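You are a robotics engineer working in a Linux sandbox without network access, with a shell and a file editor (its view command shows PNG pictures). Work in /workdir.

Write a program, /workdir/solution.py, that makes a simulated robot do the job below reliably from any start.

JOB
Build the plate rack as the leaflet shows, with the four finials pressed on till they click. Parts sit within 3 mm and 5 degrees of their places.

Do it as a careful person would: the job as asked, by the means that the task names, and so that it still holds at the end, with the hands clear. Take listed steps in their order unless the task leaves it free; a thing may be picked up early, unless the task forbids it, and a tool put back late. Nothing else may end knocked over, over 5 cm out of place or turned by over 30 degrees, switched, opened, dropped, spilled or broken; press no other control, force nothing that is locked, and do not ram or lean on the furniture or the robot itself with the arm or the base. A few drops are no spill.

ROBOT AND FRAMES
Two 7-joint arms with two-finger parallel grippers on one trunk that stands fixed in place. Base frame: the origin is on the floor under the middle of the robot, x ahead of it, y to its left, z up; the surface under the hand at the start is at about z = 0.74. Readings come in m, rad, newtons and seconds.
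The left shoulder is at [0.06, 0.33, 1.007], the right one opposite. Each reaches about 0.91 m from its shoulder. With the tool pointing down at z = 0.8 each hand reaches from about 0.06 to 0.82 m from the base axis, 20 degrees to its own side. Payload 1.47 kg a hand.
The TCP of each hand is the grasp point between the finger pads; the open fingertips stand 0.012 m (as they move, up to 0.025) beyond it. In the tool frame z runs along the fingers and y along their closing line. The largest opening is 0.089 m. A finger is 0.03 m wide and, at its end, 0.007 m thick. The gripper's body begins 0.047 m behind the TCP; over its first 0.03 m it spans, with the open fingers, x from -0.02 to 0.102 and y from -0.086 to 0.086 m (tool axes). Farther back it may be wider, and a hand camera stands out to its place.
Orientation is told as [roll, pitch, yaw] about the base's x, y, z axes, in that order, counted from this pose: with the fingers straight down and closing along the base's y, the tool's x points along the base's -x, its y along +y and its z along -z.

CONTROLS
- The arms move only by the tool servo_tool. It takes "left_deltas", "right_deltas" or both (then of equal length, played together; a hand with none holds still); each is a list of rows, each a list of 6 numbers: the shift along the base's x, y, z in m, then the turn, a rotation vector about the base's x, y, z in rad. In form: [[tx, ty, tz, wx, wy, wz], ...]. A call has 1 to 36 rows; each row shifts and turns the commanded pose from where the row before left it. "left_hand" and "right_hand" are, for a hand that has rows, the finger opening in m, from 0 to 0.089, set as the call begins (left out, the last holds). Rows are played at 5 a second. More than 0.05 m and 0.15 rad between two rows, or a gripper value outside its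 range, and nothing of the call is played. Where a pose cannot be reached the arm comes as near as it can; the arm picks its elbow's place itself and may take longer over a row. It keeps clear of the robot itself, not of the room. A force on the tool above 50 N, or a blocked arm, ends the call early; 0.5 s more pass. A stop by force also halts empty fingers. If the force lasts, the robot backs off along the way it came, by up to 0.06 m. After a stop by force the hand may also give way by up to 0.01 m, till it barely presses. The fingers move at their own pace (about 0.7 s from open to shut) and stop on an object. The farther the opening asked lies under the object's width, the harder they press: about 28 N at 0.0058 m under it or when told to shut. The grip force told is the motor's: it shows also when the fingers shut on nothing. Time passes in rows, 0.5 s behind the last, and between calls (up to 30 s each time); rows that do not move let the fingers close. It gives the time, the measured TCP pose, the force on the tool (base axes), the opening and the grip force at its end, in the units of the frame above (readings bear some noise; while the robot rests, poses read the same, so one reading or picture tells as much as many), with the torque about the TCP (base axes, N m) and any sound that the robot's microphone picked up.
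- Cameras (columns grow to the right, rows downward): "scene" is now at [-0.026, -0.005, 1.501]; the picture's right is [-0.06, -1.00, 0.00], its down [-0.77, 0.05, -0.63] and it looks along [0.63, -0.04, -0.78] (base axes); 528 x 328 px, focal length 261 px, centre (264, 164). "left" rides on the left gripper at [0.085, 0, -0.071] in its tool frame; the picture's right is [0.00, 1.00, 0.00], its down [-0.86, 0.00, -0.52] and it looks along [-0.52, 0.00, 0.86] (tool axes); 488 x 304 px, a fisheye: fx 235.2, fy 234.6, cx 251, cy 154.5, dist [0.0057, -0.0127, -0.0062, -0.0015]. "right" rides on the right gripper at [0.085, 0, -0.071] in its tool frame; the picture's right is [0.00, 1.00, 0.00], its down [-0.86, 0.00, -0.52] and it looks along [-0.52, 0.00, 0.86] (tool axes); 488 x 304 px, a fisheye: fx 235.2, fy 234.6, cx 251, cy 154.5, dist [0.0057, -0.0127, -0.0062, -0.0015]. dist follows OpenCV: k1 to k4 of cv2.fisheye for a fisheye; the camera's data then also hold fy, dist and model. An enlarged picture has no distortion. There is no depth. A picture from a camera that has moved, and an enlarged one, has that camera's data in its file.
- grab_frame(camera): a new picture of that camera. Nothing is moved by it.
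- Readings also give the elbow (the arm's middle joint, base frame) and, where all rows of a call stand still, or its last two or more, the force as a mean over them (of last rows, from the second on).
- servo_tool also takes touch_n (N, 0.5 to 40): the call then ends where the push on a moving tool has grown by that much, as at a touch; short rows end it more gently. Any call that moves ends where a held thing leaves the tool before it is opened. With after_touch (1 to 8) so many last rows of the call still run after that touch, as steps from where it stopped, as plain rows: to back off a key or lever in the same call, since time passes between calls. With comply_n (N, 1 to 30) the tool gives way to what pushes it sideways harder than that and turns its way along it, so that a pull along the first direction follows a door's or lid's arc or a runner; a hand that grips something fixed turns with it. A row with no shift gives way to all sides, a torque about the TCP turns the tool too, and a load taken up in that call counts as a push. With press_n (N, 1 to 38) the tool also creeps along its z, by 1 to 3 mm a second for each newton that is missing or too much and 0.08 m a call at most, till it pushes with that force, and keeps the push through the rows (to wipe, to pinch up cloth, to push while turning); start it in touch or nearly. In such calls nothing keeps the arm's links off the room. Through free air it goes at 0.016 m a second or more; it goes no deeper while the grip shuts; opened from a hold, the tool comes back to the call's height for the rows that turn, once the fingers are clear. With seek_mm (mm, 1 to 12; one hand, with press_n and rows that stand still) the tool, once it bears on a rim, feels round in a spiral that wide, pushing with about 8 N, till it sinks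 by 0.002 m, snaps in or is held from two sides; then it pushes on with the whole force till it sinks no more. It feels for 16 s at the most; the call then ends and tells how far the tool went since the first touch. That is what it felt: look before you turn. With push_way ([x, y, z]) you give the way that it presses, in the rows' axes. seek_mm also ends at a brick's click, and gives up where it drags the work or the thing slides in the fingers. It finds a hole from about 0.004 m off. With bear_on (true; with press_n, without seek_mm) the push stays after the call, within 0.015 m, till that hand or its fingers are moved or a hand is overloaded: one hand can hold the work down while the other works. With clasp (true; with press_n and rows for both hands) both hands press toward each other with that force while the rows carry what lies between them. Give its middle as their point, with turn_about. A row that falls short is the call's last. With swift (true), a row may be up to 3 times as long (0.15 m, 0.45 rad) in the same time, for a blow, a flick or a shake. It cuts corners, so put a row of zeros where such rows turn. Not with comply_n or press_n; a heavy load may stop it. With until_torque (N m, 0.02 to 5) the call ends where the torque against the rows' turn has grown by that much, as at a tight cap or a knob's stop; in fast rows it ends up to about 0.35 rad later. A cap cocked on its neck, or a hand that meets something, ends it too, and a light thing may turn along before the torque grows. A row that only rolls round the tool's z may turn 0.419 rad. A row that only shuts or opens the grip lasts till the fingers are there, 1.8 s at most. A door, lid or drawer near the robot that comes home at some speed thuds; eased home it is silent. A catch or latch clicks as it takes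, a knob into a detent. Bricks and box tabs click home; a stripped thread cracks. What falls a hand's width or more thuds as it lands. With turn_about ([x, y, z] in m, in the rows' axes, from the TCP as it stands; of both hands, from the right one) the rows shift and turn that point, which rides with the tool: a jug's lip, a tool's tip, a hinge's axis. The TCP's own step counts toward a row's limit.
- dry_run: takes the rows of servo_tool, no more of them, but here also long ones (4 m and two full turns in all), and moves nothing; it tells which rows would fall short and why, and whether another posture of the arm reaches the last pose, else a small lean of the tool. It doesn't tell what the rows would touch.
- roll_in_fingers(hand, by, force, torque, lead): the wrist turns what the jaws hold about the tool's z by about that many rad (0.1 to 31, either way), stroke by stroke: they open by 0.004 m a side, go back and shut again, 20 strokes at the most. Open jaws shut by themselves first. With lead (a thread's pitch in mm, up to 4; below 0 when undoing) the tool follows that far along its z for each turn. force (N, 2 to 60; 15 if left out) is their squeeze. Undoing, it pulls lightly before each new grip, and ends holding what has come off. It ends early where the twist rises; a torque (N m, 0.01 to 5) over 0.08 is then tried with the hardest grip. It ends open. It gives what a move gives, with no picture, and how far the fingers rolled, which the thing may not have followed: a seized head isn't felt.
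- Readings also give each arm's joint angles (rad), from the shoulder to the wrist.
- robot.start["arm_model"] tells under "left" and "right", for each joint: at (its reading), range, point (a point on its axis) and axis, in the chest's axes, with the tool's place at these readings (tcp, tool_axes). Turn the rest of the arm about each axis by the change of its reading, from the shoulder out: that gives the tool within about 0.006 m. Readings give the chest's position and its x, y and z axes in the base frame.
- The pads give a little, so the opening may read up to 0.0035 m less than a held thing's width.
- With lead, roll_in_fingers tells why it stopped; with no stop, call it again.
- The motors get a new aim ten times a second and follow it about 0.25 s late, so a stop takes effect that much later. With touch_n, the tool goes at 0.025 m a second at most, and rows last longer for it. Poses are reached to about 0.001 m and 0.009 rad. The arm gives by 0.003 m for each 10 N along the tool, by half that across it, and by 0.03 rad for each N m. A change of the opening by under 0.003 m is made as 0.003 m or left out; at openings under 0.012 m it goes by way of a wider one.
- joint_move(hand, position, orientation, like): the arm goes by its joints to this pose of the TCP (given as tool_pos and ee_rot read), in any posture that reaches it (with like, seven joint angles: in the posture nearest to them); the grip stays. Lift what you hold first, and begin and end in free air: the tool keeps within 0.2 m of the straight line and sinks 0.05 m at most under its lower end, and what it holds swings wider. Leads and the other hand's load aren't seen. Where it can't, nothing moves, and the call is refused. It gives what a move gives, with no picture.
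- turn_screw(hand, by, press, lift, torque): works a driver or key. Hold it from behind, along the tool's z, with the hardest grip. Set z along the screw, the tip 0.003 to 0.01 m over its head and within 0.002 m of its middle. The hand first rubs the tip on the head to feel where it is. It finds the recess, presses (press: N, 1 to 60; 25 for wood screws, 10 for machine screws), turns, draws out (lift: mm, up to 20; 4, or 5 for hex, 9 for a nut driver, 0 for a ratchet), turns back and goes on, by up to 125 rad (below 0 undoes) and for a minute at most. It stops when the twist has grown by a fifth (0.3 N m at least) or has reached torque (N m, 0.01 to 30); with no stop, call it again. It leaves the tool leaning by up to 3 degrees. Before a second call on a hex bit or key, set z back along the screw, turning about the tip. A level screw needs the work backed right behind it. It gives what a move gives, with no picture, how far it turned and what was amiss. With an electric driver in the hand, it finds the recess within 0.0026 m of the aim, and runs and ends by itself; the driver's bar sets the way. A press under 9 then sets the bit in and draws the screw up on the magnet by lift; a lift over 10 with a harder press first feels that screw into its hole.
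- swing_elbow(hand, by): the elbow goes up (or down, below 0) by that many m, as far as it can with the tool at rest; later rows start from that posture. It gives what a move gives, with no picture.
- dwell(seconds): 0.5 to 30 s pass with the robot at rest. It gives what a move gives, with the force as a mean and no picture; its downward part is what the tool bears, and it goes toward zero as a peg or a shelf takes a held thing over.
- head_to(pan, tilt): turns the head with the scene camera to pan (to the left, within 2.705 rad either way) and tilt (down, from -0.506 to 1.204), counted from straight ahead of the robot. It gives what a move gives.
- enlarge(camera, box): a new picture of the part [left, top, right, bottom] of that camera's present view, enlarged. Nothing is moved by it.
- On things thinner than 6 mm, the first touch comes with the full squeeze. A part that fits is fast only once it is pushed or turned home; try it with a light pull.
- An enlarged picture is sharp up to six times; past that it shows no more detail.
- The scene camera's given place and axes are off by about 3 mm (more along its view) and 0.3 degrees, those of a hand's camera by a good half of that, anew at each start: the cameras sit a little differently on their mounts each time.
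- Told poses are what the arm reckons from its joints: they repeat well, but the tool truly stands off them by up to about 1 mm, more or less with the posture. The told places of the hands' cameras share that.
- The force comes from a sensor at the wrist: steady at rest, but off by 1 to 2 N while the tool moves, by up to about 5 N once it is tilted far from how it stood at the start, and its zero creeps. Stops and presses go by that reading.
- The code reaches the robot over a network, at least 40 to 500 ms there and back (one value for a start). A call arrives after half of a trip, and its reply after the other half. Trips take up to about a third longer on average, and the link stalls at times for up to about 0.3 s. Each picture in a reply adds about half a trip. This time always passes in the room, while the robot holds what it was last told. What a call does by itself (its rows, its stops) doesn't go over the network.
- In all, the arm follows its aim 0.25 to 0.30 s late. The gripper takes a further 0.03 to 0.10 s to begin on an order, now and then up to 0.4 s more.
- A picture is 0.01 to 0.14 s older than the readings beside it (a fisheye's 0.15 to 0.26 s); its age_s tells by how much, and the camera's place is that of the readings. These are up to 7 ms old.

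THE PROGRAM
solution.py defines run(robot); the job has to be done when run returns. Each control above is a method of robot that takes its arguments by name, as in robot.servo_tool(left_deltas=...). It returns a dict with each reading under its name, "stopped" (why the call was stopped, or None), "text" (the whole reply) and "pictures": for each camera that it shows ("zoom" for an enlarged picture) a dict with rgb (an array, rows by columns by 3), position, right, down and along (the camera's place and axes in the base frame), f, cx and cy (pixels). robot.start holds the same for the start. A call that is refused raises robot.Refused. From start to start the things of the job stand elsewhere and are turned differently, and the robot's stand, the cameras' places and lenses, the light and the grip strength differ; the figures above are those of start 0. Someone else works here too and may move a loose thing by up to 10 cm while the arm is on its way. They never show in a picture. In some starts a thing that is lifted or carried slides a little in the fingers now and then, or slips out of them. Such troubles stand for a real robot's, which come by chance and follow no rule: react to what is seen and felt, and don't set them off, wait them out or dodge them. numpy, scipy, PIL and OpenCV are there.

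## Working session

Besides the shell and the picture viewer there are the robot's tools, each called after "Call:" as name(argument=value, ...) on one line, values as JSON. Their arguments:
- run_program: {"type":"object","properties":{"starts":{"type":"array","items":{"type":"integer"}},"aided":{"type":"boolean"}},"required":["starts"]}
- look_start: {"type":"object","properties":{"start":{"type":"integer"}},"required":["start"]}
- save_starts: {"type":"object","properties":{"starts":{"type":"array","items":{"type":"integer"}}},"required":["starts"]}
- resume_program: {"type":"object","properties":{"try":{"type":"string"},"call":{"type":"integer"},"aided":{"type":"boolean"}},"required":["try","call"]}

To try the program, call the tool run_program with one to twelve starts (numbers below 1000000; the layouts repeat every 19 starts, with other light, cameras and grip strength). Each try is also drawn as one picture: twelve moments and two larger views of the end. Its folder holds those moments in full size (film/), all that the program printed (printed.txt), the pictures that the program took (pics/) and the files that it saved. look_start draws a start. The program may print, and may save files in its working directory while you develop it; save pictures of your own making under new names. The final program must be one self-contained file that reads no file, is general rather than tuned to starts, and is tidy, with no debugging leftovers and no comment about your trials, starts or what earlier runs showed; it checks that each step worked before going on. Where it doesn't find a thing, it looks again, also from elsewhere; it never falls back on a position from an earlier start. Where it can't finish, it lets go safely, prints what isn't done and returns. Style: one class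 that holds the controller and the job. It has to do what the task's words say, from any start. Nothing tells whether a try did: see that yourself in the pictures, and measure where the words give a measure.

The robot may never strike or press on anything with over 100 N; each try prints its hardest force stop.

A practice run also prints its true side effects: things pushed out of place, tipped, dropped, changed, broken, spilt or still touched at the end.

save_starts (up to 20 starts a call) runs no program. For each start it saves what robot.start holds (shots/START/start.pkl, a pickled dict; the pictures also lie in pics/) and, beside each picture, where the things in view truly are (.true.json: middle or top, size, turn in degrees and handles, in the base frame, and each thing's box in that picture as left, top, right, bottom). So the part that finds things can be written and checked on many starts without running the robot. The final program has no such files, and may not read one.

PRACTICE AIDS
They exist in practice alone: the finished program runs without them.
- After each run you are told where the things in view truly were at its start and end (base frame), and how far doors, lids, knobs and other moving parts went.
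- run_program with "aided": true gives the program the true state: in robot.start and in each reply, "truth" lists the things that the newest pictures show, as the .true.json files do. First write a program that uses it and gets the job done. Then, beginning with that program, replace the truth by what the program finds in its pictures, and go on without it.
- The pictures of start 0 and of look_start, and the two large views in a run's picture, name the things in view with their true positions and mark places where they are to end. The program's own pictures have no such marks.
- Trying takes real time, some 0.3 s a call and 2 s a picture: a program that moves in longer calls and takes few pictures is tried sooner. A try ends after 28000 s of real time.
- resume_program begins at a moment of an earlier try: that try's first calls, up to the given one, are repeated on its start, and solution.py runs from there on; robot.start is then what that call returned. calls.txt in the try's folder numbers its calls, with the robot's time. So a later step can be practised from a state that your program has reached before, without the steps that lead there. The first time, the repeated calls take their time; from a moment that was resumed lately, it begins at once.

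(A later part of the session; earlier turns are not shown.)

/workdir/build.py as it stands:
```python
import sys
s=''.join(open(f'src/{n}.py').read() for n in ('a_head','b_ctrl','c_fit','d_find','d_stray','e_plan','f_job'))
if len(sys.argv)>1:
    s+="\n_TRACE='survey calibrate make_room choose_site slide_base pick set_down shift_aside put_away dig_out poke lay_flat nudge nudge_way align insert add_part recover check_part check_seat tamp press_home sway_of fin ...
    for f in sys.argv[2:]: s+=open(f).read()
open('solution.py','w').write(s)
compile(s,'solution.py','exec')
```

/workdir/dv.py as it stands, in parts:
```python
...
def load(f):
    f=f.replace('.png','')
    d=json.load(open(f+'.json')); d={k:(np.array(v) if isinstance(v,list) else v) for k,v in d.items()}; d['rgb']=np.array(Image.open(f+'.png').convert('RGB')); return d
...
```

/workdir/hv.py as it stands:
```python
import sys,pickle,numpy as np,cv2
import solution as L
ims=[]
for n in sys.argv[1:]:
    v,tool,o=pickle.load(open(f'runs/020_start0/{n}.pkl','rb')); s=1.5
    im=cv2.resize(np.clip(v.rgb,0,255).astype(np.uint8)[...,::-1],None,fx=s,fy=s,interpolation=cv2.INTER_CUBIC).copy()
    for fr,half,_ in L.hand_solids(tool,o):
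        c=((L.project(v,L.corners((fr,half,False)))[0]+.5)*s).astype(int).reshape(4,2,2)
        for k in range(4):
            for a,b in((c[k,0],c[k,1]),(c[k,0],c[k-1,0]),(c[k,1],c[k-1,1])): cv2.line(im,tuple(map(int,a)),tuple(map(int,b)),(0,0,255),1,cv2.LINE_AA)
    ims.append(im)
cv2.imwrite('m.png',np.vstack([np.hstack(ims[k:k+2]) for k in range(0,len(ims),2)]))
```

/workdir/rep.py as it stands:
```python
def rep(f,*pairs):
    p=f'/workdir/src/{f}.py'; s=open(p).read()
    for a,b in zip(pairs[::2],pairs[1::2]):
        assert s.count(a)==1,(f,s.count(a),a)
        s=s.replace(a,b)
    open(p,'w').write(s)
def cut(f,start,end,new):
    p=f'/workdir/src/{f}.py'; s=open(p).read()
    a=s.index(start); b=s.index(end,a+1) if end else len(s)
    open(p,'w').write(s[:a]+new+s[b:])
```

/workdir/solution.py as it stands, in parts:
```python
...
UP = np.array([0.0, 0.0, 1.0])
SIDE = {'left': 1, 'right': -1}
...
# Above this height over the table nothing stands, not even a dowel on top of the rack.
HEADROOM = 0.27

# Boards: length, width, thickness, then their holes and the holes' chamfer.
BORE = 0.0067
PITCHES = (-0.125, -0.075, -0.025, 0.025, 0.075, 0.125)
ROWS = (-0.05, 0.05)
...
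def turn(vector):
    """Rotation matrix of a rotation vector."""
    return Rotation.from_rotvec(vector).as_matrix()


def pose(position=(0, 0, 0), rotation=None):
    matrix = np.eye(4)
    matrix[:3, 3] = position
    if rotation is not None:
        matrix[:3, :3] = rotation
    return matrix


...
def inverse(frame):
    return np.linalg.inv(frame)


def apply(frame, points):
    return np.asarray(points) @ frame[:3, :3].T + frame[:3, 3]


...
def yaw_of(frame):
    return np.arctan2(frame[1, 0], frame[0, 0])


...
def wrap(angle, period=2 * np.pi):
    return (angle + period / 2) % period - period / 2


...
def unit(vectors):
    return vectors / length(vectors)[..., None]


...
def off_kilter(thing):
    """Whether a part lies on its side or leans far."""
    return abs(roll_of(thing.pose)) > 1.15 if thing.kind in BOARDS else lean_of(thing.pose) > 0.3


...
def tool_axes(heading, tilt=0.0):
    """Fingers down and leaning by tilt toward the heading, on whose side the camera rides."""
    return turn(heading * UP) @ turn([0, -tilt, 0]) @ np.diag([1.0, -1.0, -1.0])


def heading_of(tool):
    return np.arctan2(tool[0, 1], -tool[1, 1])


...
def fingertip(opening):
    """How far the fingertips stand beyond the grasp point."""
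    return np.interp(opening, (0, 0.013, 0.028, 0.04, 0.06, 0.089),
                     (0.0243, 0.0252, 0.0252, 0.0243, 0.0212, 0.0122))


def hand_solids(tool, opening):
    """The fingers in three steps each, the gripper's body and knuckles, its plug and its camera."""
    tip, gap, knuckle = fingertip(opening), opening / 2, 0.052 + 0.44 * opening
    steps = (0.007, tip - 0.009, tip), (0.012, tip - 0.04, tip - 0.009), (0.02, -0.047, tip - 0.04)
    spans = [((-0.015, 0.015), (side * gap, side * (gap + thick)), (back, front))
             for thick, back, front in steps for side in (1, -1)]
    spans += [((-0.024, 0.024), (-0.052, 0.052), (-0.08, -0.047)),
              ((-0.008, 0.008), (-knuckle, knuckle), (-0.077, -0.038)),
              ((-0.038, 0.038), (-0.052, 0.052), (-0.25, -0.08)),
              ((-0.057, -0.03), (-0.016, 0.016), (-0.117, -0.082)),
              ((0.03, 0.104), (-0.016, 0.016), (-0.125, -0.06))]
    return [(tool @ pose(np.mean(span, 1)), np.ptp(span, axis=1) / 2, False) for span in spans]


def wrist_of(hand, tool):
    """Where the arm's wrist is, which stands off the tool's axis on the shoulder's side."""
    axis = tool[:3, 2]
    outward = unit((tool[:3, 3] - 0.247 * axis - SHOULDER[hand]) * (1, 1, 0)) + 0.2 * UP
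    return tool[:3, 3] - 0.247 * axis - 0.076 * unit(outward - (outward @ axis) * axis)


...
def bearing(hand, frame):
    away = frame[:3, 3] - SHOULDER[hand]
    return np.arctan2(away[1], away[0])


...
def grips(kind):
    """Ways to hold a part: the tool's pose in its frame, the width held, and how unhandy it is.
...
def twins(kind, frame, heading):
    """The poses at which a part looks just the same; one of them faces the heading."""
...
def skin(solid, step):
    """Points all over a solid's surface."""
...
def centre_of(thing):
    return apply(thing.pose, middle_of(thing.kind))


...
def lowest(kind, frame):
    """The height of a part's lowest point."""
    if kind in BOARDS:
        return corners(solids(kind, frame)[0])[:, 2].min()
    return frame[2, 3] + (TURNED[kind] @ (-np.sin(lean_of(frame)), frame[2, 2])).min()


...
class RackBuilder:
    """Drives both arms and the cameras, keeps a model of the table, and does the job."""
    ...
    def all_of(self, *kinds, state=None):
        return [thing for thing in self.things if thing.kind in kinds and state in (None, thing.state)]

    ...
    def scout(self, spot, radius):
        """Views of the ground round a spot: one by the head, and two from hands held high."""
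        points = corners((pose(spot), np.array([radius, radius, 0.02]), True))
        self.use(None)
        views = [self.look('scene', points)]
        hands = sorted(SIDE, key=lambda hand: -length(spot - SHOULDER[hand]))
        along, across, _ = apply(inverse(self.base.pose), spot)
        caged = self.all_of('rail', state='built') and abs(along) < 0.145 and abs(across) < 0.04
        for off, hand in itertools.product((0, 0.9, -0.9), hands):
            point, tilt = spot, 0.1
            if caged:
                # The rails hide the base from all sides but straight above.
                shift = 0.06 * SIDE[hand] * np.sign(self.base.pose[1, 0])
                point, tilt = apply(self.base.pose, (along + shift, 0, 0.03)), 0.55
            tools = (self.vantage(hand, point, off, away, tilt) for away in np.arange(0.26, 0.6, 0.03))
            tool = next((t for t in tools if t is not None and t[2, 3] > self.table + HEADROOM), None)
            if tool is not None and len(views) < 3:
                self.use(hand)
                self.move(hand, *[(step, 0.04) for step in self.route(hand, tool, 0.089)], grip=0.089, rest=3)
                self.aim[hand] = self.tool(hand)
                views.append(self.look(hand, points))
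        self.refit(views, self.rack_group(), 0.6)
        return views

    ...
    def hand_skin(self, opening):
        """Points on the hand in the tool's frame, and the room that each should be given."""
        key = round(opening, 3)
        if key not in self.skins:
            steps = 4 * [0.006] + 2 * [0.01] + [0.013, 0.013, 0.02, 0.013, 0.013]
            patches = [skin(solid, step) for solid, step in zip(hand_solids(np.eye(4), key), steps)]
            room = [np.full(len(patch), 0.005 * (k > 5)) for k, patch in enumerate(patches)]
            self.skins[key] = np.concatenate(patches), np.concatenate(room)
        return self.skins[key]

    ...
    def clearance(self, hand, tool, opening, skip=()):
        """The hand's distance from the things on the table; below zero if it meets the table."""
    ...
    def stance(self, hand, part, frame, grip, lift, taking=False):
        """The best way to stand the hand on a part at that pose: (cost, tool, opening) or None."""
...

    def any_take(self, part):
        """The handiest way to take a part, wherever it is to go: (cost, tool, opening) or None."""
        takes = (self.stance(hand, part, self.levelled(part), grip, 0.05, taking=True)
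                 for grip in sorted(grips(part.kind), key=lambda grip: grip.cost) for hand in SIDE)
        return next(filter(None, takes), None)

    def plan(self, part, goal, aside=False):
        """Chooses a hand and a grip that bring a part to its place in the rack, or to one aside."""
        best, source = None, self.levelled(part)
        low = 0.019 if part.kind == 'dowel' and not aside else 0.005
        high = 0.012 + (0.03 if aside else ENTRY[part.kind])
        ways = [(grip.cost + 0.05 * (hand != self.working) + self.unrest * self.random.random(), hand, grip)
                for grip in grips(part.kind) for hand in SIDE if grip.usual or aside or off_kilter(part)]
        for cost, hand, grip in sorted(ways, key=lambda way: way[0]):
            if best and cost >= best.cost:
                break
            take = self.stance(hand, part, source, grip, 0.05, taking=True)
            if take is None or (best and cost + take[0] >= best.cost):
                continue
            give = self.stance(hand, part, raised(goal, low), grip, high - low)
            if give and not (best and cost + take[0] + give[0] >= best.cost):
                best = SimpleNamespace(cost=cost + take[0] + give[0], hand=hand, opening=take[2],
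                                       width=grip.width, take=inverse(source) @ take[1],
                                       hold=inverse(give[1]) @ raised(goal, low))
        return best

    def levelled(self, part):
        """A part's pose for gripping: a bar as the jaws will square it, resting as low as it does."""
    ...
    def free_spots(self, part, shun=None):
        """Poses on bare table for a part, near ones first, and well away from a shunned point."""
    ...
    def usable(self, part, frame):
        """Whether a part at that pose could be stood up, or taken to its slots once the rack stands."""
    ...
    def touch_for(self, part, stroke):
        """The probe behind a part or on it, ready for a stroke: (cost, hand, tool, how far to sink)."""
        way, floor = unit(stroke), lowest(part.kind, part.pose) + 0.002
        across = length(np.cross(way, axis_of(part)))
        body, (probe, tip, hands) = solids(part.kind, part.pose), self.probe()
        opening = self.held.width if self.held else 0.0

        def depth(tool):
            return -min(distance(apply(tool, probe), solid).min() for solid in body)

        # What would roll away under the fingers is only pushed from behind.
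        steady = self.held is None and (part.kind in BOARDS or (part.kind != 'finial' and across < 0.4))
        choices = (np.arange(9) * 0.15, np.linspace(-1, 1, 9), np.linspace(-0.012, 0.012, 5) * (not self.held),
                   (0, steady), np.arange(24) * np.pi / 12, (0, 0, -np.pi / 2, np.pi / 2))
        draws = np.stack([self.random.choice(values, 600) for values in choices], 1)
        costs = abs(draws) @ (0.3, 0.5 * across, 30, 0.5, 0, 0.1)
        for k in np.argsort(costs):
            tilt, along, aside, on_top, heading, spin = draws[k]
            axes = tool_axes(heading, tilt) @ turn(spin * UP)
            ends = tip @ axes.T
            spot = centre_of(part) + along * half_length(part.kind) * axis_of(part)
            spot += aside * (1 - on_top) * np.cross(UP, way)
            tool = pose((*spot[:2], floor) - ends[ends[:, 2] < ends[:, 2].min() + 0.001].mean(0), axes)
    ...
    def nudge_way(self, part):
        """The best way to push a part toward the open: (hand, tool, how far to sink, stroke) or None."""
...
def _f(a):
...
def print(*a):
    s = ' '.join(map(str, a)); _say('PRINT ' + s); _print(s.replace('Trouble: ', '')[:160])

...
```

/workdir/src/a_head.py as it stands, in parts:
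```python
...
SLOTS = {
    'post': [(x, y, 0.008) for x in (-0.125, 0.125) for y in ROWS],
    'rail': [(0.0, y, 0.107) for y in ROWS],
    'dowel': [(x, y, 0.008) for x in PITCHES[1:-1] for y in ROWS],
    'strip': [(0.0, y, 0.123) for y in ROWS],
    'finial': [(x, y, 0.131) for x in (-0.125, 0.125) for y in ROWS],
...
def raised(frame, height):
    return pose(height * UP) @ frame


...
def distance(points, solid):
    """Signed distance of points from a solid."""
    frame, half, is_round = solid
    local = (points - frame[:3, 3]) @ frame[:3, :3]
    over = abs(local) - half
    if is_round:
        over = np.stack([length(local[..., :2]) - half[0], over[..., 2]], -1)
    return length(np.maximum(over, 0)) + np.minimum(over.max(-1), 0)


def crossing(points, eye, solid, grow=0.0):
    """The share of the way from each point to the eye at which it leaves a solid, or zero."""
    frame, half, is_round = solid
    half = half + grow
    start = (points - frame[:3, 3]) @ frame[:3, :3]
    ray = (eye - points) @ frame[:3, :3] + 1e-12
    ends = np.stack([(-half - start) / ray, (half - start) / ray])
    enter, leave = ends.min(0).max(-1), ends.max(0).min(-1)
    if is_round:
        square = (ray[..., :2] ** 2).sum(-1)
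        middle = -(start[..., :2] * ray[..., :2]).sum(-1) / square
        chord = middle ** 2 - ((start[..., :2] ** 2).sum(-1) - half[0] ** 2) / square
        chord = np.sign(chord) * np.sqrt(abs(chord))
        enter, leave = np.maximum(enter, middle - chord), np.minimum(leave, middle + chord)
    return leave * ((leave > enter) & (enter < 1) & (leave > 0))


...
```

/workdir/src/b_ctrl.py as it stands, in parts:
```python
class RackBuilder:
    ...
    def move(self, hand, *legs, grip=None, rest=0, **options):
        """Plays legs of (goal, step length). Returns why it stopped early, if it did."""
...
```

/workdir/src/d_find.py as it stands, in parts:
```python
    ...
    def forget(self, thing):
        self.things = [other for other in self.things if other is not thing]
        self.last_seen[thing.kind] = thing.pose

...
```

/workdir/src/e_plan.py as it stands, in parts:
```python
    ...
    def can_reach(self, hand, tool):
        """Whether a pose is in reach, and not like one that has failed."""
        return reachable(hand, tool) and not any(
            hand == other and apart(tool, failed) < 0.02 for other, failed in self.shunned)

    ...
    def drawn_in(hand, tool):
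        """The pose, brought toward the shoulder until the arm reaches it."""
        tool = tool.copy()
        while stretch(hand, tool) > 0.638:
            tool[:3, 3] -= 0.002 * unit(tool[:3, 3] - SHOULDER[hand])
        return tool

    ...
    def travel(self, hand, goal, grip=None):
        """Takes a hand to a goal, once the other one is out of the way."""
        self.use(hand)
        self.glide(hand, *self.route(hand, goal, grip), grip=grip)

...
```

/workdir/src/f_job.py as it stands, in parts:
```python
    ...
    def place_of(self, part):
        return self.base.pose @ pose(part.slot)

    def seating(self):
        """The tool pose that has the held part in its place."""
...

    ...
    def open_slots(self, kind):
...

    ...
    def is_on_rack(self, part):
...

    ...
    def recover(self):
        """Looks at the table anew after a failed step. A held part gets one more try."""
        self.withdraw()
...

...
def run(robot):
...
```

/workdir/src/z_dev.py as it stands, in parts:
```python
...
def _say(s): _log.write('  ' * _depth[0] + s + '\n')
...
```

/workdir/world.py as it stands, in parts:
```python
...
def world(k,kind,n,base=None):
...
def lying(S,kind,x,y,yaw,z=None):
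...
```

```bash
cd /workdir && python3 - <<'E'
import pickle,glob,numpy as np
import solution as L
class R: Refused=Exception
for k in range(0,19,3):
    st=pickle.load(open(f'shots/{k}/start.pkl','rb')); R.start=st; S=L.RackBuilder(R)
    print(k,S.eye['left'][:3,3].round(4),S.eye['left'][:3,2].round(2),S.eye['right'][:3,3].round(4))
E
cat > ed14.py <<'E'
from rep import *
cut('a_head','def hand_solids','def wrist_of','''def hand_solids(tool, opening):
    """The fingers and the body in three steps each, the knuckles, the plug, the camera and its stalk."""
    tip, gap, knuckle = fingertip(opening), opening / 2, 0.052 + 0.44 * opening
    steps = (0.007, tip - 0.009, tip), (0.012, tip - 0.04, tip - 0.009), (0.02, -0.047, tip - 0.04)
    spans = [((-0.015, 0.015), (side * gap, side * (gap + thick)), (back, front))
             for thick, back, front in steps for side in (1, -1)]
    spans += [((-0.026, 0.026), (-0.055, 0.055), (-0.062, -0.044)),
              ((-0.03, 0.03), (-0.055, 0.055), (-0.086, -0.062)),
              ((-0.008, 0.008), (-knuckle, knuckle), (-0.077, -0.038)),
              ((-0.038, 0.038), (-0.052, 0.052), (-0.25, -0.09)),
              ((-0.059, -0.03), (-0.018, 0.018), (-0.117, -0.082))]
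    camera = tool @ pose((0.091, 0, -0.081), turn([0, -0.547, 0]))
    return ([(tool @ pose(np.mean(span, 1)), np.ptp(span, axis=1) / 2, False) for span in spans]
            + [(camera, np.array([0.013, 0.016, 0.013]), False),
               (camera @ pose((-0.04, 0, -0.003)), np.array([0.027, 0.007, 0.006]), False)])


''')
rep('b_ctrl','own[:8]','own[:9]')
rep('e_plan','''            steps = 4 * [0.006] + 2 * [0.01] + [0.013, 0.013, 0.02, 0.013, 0.013]
            patches = [skin(solid, step) for solid, step in zip(hand_solids(np.eye(4), key), steps)]
            room = [np.full(len(patch), 0.005 * (k > 5)) for k, patch in enumerate(patches)]
            self.skins[key] = np.concatenate(patches), np.concatenate(room)
''','''            patches = [skin(solid, step) for solid, step in zip(hand_solids(np.eye(4), key), HAND_MESH)]
            self.skins[key] = np.concatenate(patches), np.repeat(HAND_ROOM, [len(p) for p in patches])
''')
rep('a_head','''HEADROOM = 0.27
''','''HEADROOM = 0.27
# For each solid of a hand: how finely its surface is sampled, and the room that it is given.
HAND_MESH = np.array([6, 6, 6, 6, 10, 10, 11, 11, 13, 20, 11, 11, 11]) / 1000
HAND_ROOM = np.array([0, 0, 0, 0, 0, 0, 2, 2, 5, 5, 2, 5, 5]) / 1000
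''')
rep('e_plan','''    def any_take(self, part):
        """The handiest way to take a part, wherever it is to go: (cost, tool, opening) or None."""
        takes = (self.stance(hand, part, self.levelled(part), grip, 0.05, taking=True)
                 for grip in sorted(grips(part.kind), key=lambda grip: grip.cost) for hand in SIDE)
        return next(filter(None, takes), None)
''','''    def is_caged(self, point):
        """Whether a point is inside the rack, under its rails."""
        inside = abs(apply(inverse(self.base.pose), point) - 0.06 * UP) < (0.145, 0.045, 0.05)
        return bool(self.all_of('rail', state='built')) and inside.all()

    def ways_to_hold(self, part):
        """Pairs of a hand and a grip. A finial inside the rack is also taken from between the rails."""
        ways = list(itertools.product(SIDE, grips(part.kind)))
        if part.kind == 'finial' and self.is_caged(centre_of(part)):
            heading = wrap(yaw_of(self.base.pose) - np.pi / 2, np.pi)
            for hand, tilt, across, depth in itertools.product(
                    SIDE, np.arange(-5, 3) * 0.05, np.arange(-4, 5) * 0.003, (0.006, 0.003)):
                axes = tool_axes(heading, tilt)
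                tool = pose(centre_of(part) - depth * UP - axes @ (across, 0, fingertip(0.028)), axes)
                if self.clearance(hand, tool, 0.034, [part]) > 0:
                    frame = twins(part.kind, part.pose, bearing(hand, part.pose))[0]
                    ways.append((hand, SimpleNamespace(pose=inverse(frame) @ tool, width=0.028, usual=False,
                                                       cost=1 + 40 * (abs(across) - depth))))
        return sorted(ways, key=lambda way: way[1].cost)

    def any_take(self, part):
        """The handiest way to take a part, wherever it is to go: (cost, tool, opening) or None."""
        takes = (self.stance(hand, part, self.levelled(part), grip, 0.05, taking=True)
                 for hand, grip in self.ways_to_hold(part))
        return next(filter(None, takes), None)
''','''                for grip in grips(part.kind) for hand in SIDE if grip.usual or aside or off_kilter(part)]''',
'''                for hand, grip in self.ways_to_hold(part) if grip.usual or aside or off_kilter(part)]''',
'''        way, floor = unit(stroke), lowest(part.kind, part.pose) + 0.002
''','''        way, floor = unit(stroke), lowest(part.kind, part.pose) + (0.007 if part.kind == 'finial' else 0.002)
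''','''        choices = (np.arange(9) * 0.15, np.linspace(-1, 1, 9), np.linspace(-0.012, 0.012, 5) * (not self.held),
                   (0, steady), np.arange(24) * np.pi / 12, (0, 0, -np.pi / 2, np.pi / 2))
''','''        headings = yaw_of(self.base.pose) + np.r_[np.arange(24), 3 * [6, 18]] * np.pi / 12
        choices = (np.r_[-0.2, -0.1, 0.07, np.arange(9) * 0.15], np.linspace(-1, 1, 9),
                   np.linspace(-0.012, 0.012, 5) * (not self.held), (0, steady), headings,
                   (0, 0, -np.pi / 2, np.pi / 2))
''')
rep('d_stray','''        along, across, _ = apply(inverse(self.base.pose), spot)
        caged = self.all_of('rail', state='built') and abs(along) < 0.145 and abs(across) < 0.04
''','''        along = apply(inverse(self.base.pose), spot)[0]
''','            if caged:','            if self.is_caged(spot):')
E
python3 ed14.py && python3 build.py dev && python3 hv.py a33 c89 && cat > n3.py <<'E'
from world import *
r=np.random.default_rng(int(sys.argv[1]))
for i in range(int(sys.argv[2])):
    k=int(r.choice([0,1,3,5,6,7,8,10]))
    S=world(k,'finial',3)
    loc=(r.uniform(-.12,.12),r.uniform(-.032,.032),0)
    c=L.apply(S.base.pose,loc)
    p=lying(S,'finial',c[0],c[1],r.uniform(0,360),0.762)
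    if r.random()<.2: p.pose=L.pose((c[0],c[1],.762))
    far=(c-S.base.pose[:3,3])[0]
    t=time.time(); take=S.any_take(p); plan=None
    if take:
        for spot in S.free_spots(p):
            plan=S.plan(p,spot,aside=True)
            if plan and S.usable(p,spot): break
    print(k,c[:2].round(3),'loc',np.round(loc[:2],3),'far',round(far,3),L._f(p.pose),'take',L._f(take),'plan',plan is not None,round(time.time()-t,1),flush=True)
    if not take:
        t=time.time(); print('   nudge',L._f(S.nudge_way(p)),round(time.time()-t,1),flush=True)
E
(timeout 500 python3 n3.py 1 10 > l1.txt 2>&1 & timeout 500 python3 n3.py 2 10 > l2.txt 2>&1; wait; cat l1.txt l2.txt | sed -E 's/0\.([0-9]{3})[0-9]/.\1/g' | cut -c1-190)
```

```text
0 [ 0.0849 -0.0008 -0.0716] [-0.52 -0.    0.86] [ 0.0859  0.0004 -0.0699]
3 [ 0.0841 -0.0001 -0.0714] [-0.52 -0.    0.86] [ 0.0853 -0.0011 -0.0699]
6 [ 0.0857 -0.0002 -0.0715] [-0.52 -0.    0.86] [ 0.0851  0.0008 -0.0701]
9 [ 0.0849  0.0008 -0.0712] [-0.52  0.    0.86] [ 0.0843 -0.0004 -0.0702]
12 [ 0.0844 -0.0004 -0.0711] [-0.52  0.    0.86] [ 0.0856 -0.0005 -0.0701]
15 [ 0.0851 -0.0013 -0.0717] [-0.52  0.    0.86] [ 0.0866  0.0004 -0.0703]
18 [ 0.0848  0.0005 -0.071 ] [-0.52 -0.    0.86] [ 0.0844 -0.0006 -0.0704]
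5 [0.555 0.191] loc [ 0.108 -0.023] far -0.001 [.540 .195 .774 y-18.5 l90.0] take None plan False 1.0
   nudge (left,[.550 .230 .794 h-77.7 t60.2],.000,[-.009 -.028  0.    ]) 81.0
6 [0.576 0.05 ] loc [-0.018  0.021] far -0.022 [.588 .041 .774 y147.3 l90.0] take (.634,[.580 .049 .796 h-2.4 t-11.5],.048) plan True 71.2
0 [0.628 0.064] loc [0.061 0.002] far -0.003 [.635 .050 .774 y118.7 l90.0] take (.526,[.628 .063 .793 h0.9 t0.0],.048) plan True 78.9
0 [ 0.635 -0.044] loc [-0.047 -0.003] far 0.004 [.625 -.055 .774 y48.3 l90.0] take (.713,[.635 -.044 .793 h0.9 t0.0],.048) plan True 82.4
10 [0.551 0.033] loc [-0.057  0.016] far -0.003 [.554 .018 .774 y100.9 l90.0] take (.727,[.554 .034 .793 h12.8 t-8.6],.048) plan True 100.4
1 [0.5   0.239] loc [0.115 0.03 ] far -0.035 [.502 .253 .774 y-99.1 l90.0] take None plan False 1.1
   nudge (left,[.508 .281 .791 h-87.4 t68.8],.000,[ 0.007  -.029  0.    ]) 69.3
10 [0.543 0.006] loc [-0.081  0.03 ] far -0.011 [.542 .006 .762 y0.0 l0.0] take None plan False 2.2
   nudge None 0.1
8 [ 0.611 -0.021] loc [-0.048  0.02 ] far -0.025 [.598 -.028 .774 y33.1 l90.0] take (.873,[.616 -.021 .796 h-5.9 t-11.5],.048) plan True 80.6
3 [ 0.588 -0.005] loc [ 0.055 -0.02 ] far 0.02 [.573 -.010 .774 y19.9 l90.0] take None plan False 1.2
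   nudge (left,[.560 -.034 .794 h-0.1 t-5.7],.000,[.001 0.03   0.    ]) 81.3
1 [0.557 0.141] loc [ 0.015 -0.022] far 0.022 [.570 .134 .774 y155.7 l90.0] take None plan False 1.4
   nudge None 93.0
7 [0.569 0.062] loc [-0.019  0.009] far -0.007 [.554 .065 .774 y-11.7 l90.0] take (.453,[.571 .062 .793 h4.0 t-5.7],.048) plan True 112.2
5 [0.581 0.009] loc [-0.075 -0.01 ] far 0.026 [.596 .010 .774 y-176.0 l90.0] take None plan False 1.3
   nudge None 85.8
```

View /workdir/m.png

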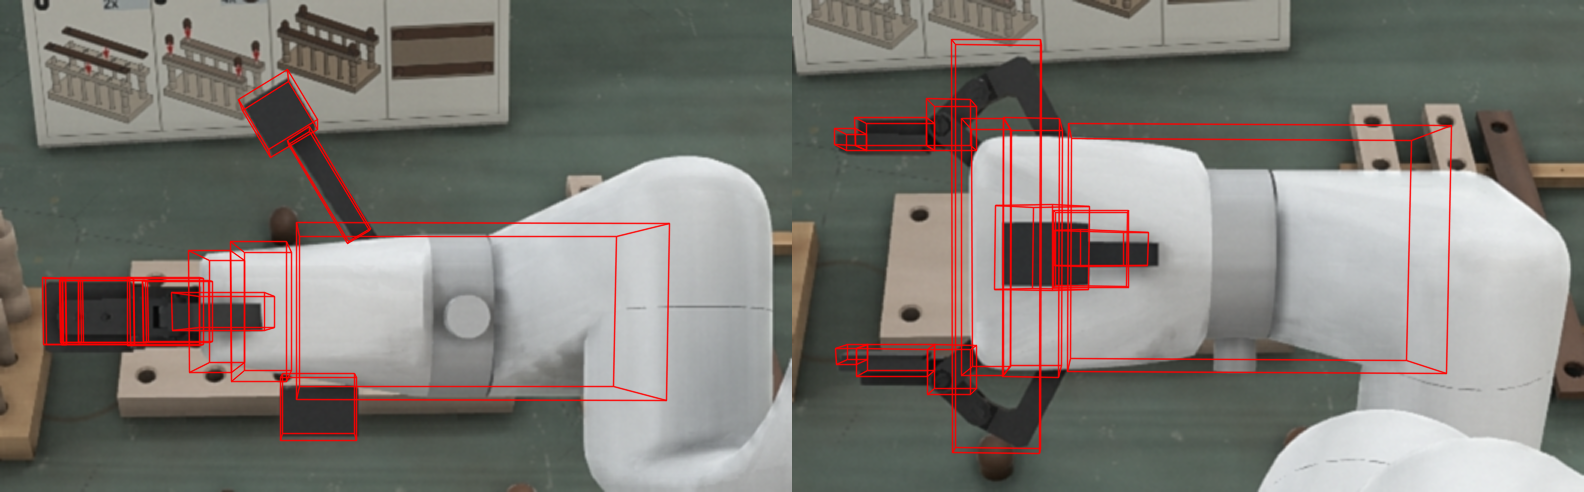

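```bash
cd /workdir && python3 - <<'E'
import pickle,numpy as np
st=pickle.load(open('shots/0/start.pkl','rb'))
for h in ('left','right'):
    m=st['arm_model'][h]
    js=m['joints'] if 'joints' in m else m
    print(h,[ (j['range']) for j in js] if isinstance(js,list) else {k:(v.get('range') if isinstance(v,dict) else '') for k,v in js.items()})
import solution as L, glob, sys
sys.modules['__main__'].Refused=Exception
for f in sorted(glob.glob('runs/026_start114/st*.pkl'))[::6]:
    s=pickle.load(open(f,'rb'))
    class R: Refused=Exception; start=dict(s['now'],pictures=s['lens'])
    S=L.RackBuilder(R)
    print([(h,round(L.heading_of(S.tool(h))-L.bearing(h,S.tool(h)),2),s['now'][h+'_joint angles'][-1]) for h in L.SIDE])
E
grep -n "heading_of" src/*.py | cut -c1-150
```

```text
left {'at': '', 'range': '', 'point': '', 'axis': '', 'slides': '', 'tcp': '', 'tool_axes': ''}
right {'at': '', 'range': '', 'point': '', 'axis': '', 'slides': '', 'tcp': '', 'tool_axes': ''}
[('left', np.float64(-0.38), 0.433), ('right', np.float64(-0.57), 0.478)]
[('left', np.float64(0.02), -0.051), ('right', np.float64(0.37), -0.197)]
[('left', np.float64(-0.38), 0.065), ('right', np.float64(0.38), -0.23)]
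[('left', np.float64(0.0), -0.01), ('right', np.float64(0.38), -0.436)]
[('left', np.float64(0.0), -0.199), ('right', np.float64(0.38), -0.293)]
[('left', np.float64(-0.0), -0.159), ('right', np.float64(0.38), -0.326)]
src/a_head.py:196:def heading_of(tool):
src/a_head.py:202:    headings = heading_of(start), heading_of(goal)
src/a_head.py:256:    if not (0.2 < stretch(hand, tool) < 0.636 and tool[2, 2] < -0.1 and abs(heading_of(tool)) < 2.6
src/a_head.py:257:            and abs(heading_of(tool) - bearing(hand, tool)) < 2.0):
src/e_plan.py:65:                                                    + 0.1 * abs(heading_of(tool) - heading_of(end)))
src/e_plan.py:71:        back, ahead = pose(-0.08 * UP), turn(heading_of(start) * UP)[:, 0]
src/e_plan.py:105:                    off = abs(heading_of(tool) - bearing(hand, tool))
src/z_dev.py:16:        if a[2, 2] < -0.05: return f"[{p} h{np.degrees(heading_of(a)):.1f} t{np.degrees(np.arctan2(a[2,0],-a[2,2])):.1f}]"
```

```bash
cd /workdir && python3 - <<'E'
import pickle,numpy as np
st=pickle.load(open('shots/0/start.pkl','rb'))
print(st['arm_model']['left']['range'], st['arm_model']['left']['at'])
E
```

```text
[[-3.05433, 3.05433], [-2.02458, 2.05949], [-3.05433, 3.05433], [-0.05236, 3.15905], [-3.05433, 3.05433], [-1.65806, 3.10669], [-3.05433, 3.05433]] [-0.75084, -0.24592, -0.05533, 2.23036, -0.01466, 1.15646, 2.34328]
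```

```bash
cd /workdir && cat > ed15.py <<'E'
from rep import *
cut('e_plan','    def ways_to_hold','    def any_take','''    def slot_grips(self, hand, part):
        """Grips on a finial inside the rack, with the hand lengthwise between the rails."""
        heading = wrap(yaw_of(self.base.pose) - np.pi / 2, np.pi)
        frame = twins(part.kind, part.pose, bearing(hand, part.pose))[0]
        for across, depth, tilt in itertools.product(sorted(np.arange(-4, 5) * 0.003, key=abs),
                                                     (0.005, 0.002), np.arange(-5, 3) * 0.05):
            axes = tool_axes(heading, tilt)
            tool = pose(centre_of(part) - depth * UP - axes @ (across, 0, fingertip(0.028)), axes)
            if self.can_reach(hand, tool) and self.clearance(hand, tool, 0.034, [part]) > 0.0005:
                yield SimpleNamespace(pose=inverse(frame) @ tool, width=0.028, usual=False,
                                      cost=1.2 + 40 * (abs(across) - depth))

    def ways_to_hold(self, part):
        """Pairs of a hand and a grip, the handiest first."""
        ways = list(itertools.product(SIDE, grips(part.kind)))
        if part.kind == 'finial' and self.is_caged(centre_of(part)):
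            ways += [(hand, grip) for hand in SIDE for grip in itertools.islice(self.slot_grips(hand, part), 5)]
        return sorted(ways, key=lambda way: way[1].cost)

''')
rep('e_plan','(0.007 if part.kind','(0.011 if part.kind')
E
python3 ed15.py && python3 build.py dev && cat > n4.py <<'E'
from world import *
import cProfile,pstats
S=world(0,'finial',3)
p=lying(S,'finial',.628,.064,118,0.762)
def f():
    for n,spot in enumerate(S.free_spots(p)):
        plan=S.plan(p,spot,aside=True)
        if plan and S.usable(p,spot): break
    print(n,L._f(spot),L._f(plan))
cProfile.run('f()','/tmp/prof'); pstats.Stats('/tmp/prof').sort_stats('cumtime').print_stats(12)
E
python3 n4.py | cut -c1-130 | grep -v "^$"
```

```text
36 [0.4812 0.0450 0.7523 y90.0 l90.0] plan(left c=1.81 o=0.048 w=0.028 take=[-0.0202 -0.0000 0.0150 y-90.0 l90.0])
Thu Dec 31 22:40:15 2026    /tmp/prof
         20511087 function calls (20453336 primitive calls) in 41.183 seconds
   Ordered by: cumulative time
   List reduced from 188 to 12 due to restriction <12>
   ncalls  tottime  percall  cumtime  percall filename:lineno(function)
        1    0.000    0.000   41.183   41.183 {built-in method builtins.exec}
        1    0.000    0.000   41.183   41.183 <string>:1(<module>)
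        1    0.001    0.001   41.183   41.183 /workdir/n4.py:5(f)
       40    0.012    0.000   40.948    1.024 /workdir/solution.py:1582(plan)
    15972    0.098    0.000   38.413    0.002 /workdir/solution.py:1443(clearance)
    26600    3.004    0.000   37.680    0.001 /workdir/solution.py:1432(gap)
     2076    0.286    0.000   32.541    0.016 /workdir/solution.py:1513(stance)
   223487    5.288    0.000   29.789    0.000 /workdir/solution.py:388(distance)
  1590440   20.775    0.000   20.775    0.000 {method 'reduce' of 'numpy.ufunc' objects}
   497241    0.333    0.000   12.939    0.000 /workdir/solution.py:158(length)
   250127    0.105    0.000   11.430    0.000 {method 'max' of 'numpy.ndarray' objects}
```

```bash
cd /workdir && cat > ed16.py <<'E'
from rep import *
cut('a_head','    local = (points - frame[:3, 3]) @ frame[:3, :3]\n    over = abs','def crossing','''    x, y, z = abs(frame[:3, :3].T @ (points - frame[:3, 3]).T)
    sides = [np.hypot(x, y) - half[0]] if is_round else [x - half[0], y - half[1]]
    over = np.array(sides + [z - half[2]])
    return np.sqrt((np.maximum(over, 0) ** 2).sum(0)) + np.minimum(over.max(0), 0)


''')
E
python3 ed16.py; grep -n "distance(" src/*.py | cut -c1-170
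cat > inject5.py <<'E'

_align, _assemble = RackBuilder.align, RackBuilder.assemble
def _align2(S):
    part = S.held
    if not hasattr(S, '_rng'):
        S._rng = r = np.random.default_rng(int(S.lens['scene']['rgb'].sum()) % 100000)
        S._todo = {('finial', k): r.choice(['hover', 'off', 'in'], p=[.25, .4, .35]) for k in range(4)}
    how = S._todo.pop((part.kind, len(S.all_of(part.kind, state='built')) + 4 - len(SLOTS['finial'])), None)
    r = S._rng
    for _ in range(100 * bool(how)):
        tool = S.seating()
        if how == 'in':
            tool = pose(apply(S.base.pose, (r.uniform(-.1, .1), r.uniform(-.02, .02), 0.15)) - S.place_of(part)[:3, 3]) @ tool
        else:
            tool = pose((*r.normal(size=2) * {'hover': .003, 'off': .012}[how], r.uniform(.018, {'hover': .025, 'off': .045}[how]))) @ tool
        if S.can_reach(part.hand, tool) and S.room(part.hand, tool, part.width + 0.014) > 0.003:
            S.travel(part.hand, tool)
            S.held = None; S.forget(part)
            _say(f'INJECT {how} {_f(part)}')
            S.move(part.hand, grip=part.width + 0.014, rest=3)
            S.move(part.hand, (S.drawn_in(part.hand, raised(tool, 0.03)), 0.01))
            raise RuntimeError(f'INJ {how} {part.kind}')
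    return _align(S)
RackBuilder.align = _align2
_persist = RackBuilder.persist
RackBuilder.persist = lambda S, step: _persist(S, step, 5)
def _assemble2(S):
    for _ in range(4):
        try: return _assemble(S)
        except RuntimeError as e:
            kind = next(k for k in SLOTS if S.open_slots(k)); print('GAVE UP', kind, e); _say('GAVEUP')
            if kind in ('post', 'rail') or S.held: return
            S.recover()
            rest = [p for p in S.all_of(kind) if p.state != 'built']
            if len(S.all_of(kind)) == len(SLOTS[kind]): S.forget(max(rest, key=lambda p: (S.is_on_rack(p), off_kilter(p))))
            SLOTS[kind].remove(S.open_slots(kind)[-1])
RackBuilder.assemble = _assemble2
E
python3 build.py dev; python3 n4.py | head -3; timeout 500 python3 mock2.py 0 2 4 9 12 16 | cut -c1-60
```

```text
src/a_head.py:388:def distance(points, solid):
src/d_stray.py:57:        over_base = distance(middles * (1, 1, 0) + self.table * UP, solids('base', self.base.pose)[0]) < 0.01
src/e_plan.py:20:                    least = min(least, (distance(points, bodies[k]) - room).min())
src/e_plan.py:232:        gaps = [distance(points, solids('base', step)[0]).min()
src/e_plan.py:277:            return -min(distance(apply(tool, probe), solid).min() for solid in body)
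src/e_plan.py:366:                        near = distance(self.part_skin(thing.kind, thing.pose), solids('base', site)[0])
src/f_job.py:198:            gaps = [min(distance(points, solid).min() for solid in solids(other.kind, other.pose))
src/f_job.py:516:        return distance(points, solids('base', self.base.pose)[0]).min() < 0.002
36 [0.4812 0.0450 0.7523 y90.0 l90.0] plan(left c=1.81 o=0.048 w=0.028 take=[-0.0202 -0.0000 0.0150 y-90.0 l90.0])
Thu Dec 31 22:40:57 2026    /tmp/prof

0 25 [0, 0, 0, 0, 0] cpu 14 route 4 max 0.8 399 2494 pl0.1 p
2 25 [0, 0, 0, 0, 0] cpu 11 route 3 max 0.2 389 2376 pl0.0 p
4 25 [0, 0, 0, 0, 0] cpu 9 route 4 max 0.3 421 2644 f*l0.1 f
9 25 [0, 0, 0, 0, 0] cpu 6 route 4 max 0.3 421 2639 f*l0.1 f
12 25 [0, 0, 0, 0, 0] cpu 10 route 4 max 0.2 410 2610 f*l0.1
16 25 [0, 0, 0, 0, 0] cpu 10 route 4 max 0.4 411 2649 r*l0.1
```

```bash
cd /workdir && python3 build.py dev inject5.py && rm -rf runs/018* runs/019* runs/021* runs/022*
```

```text
(no output)
```

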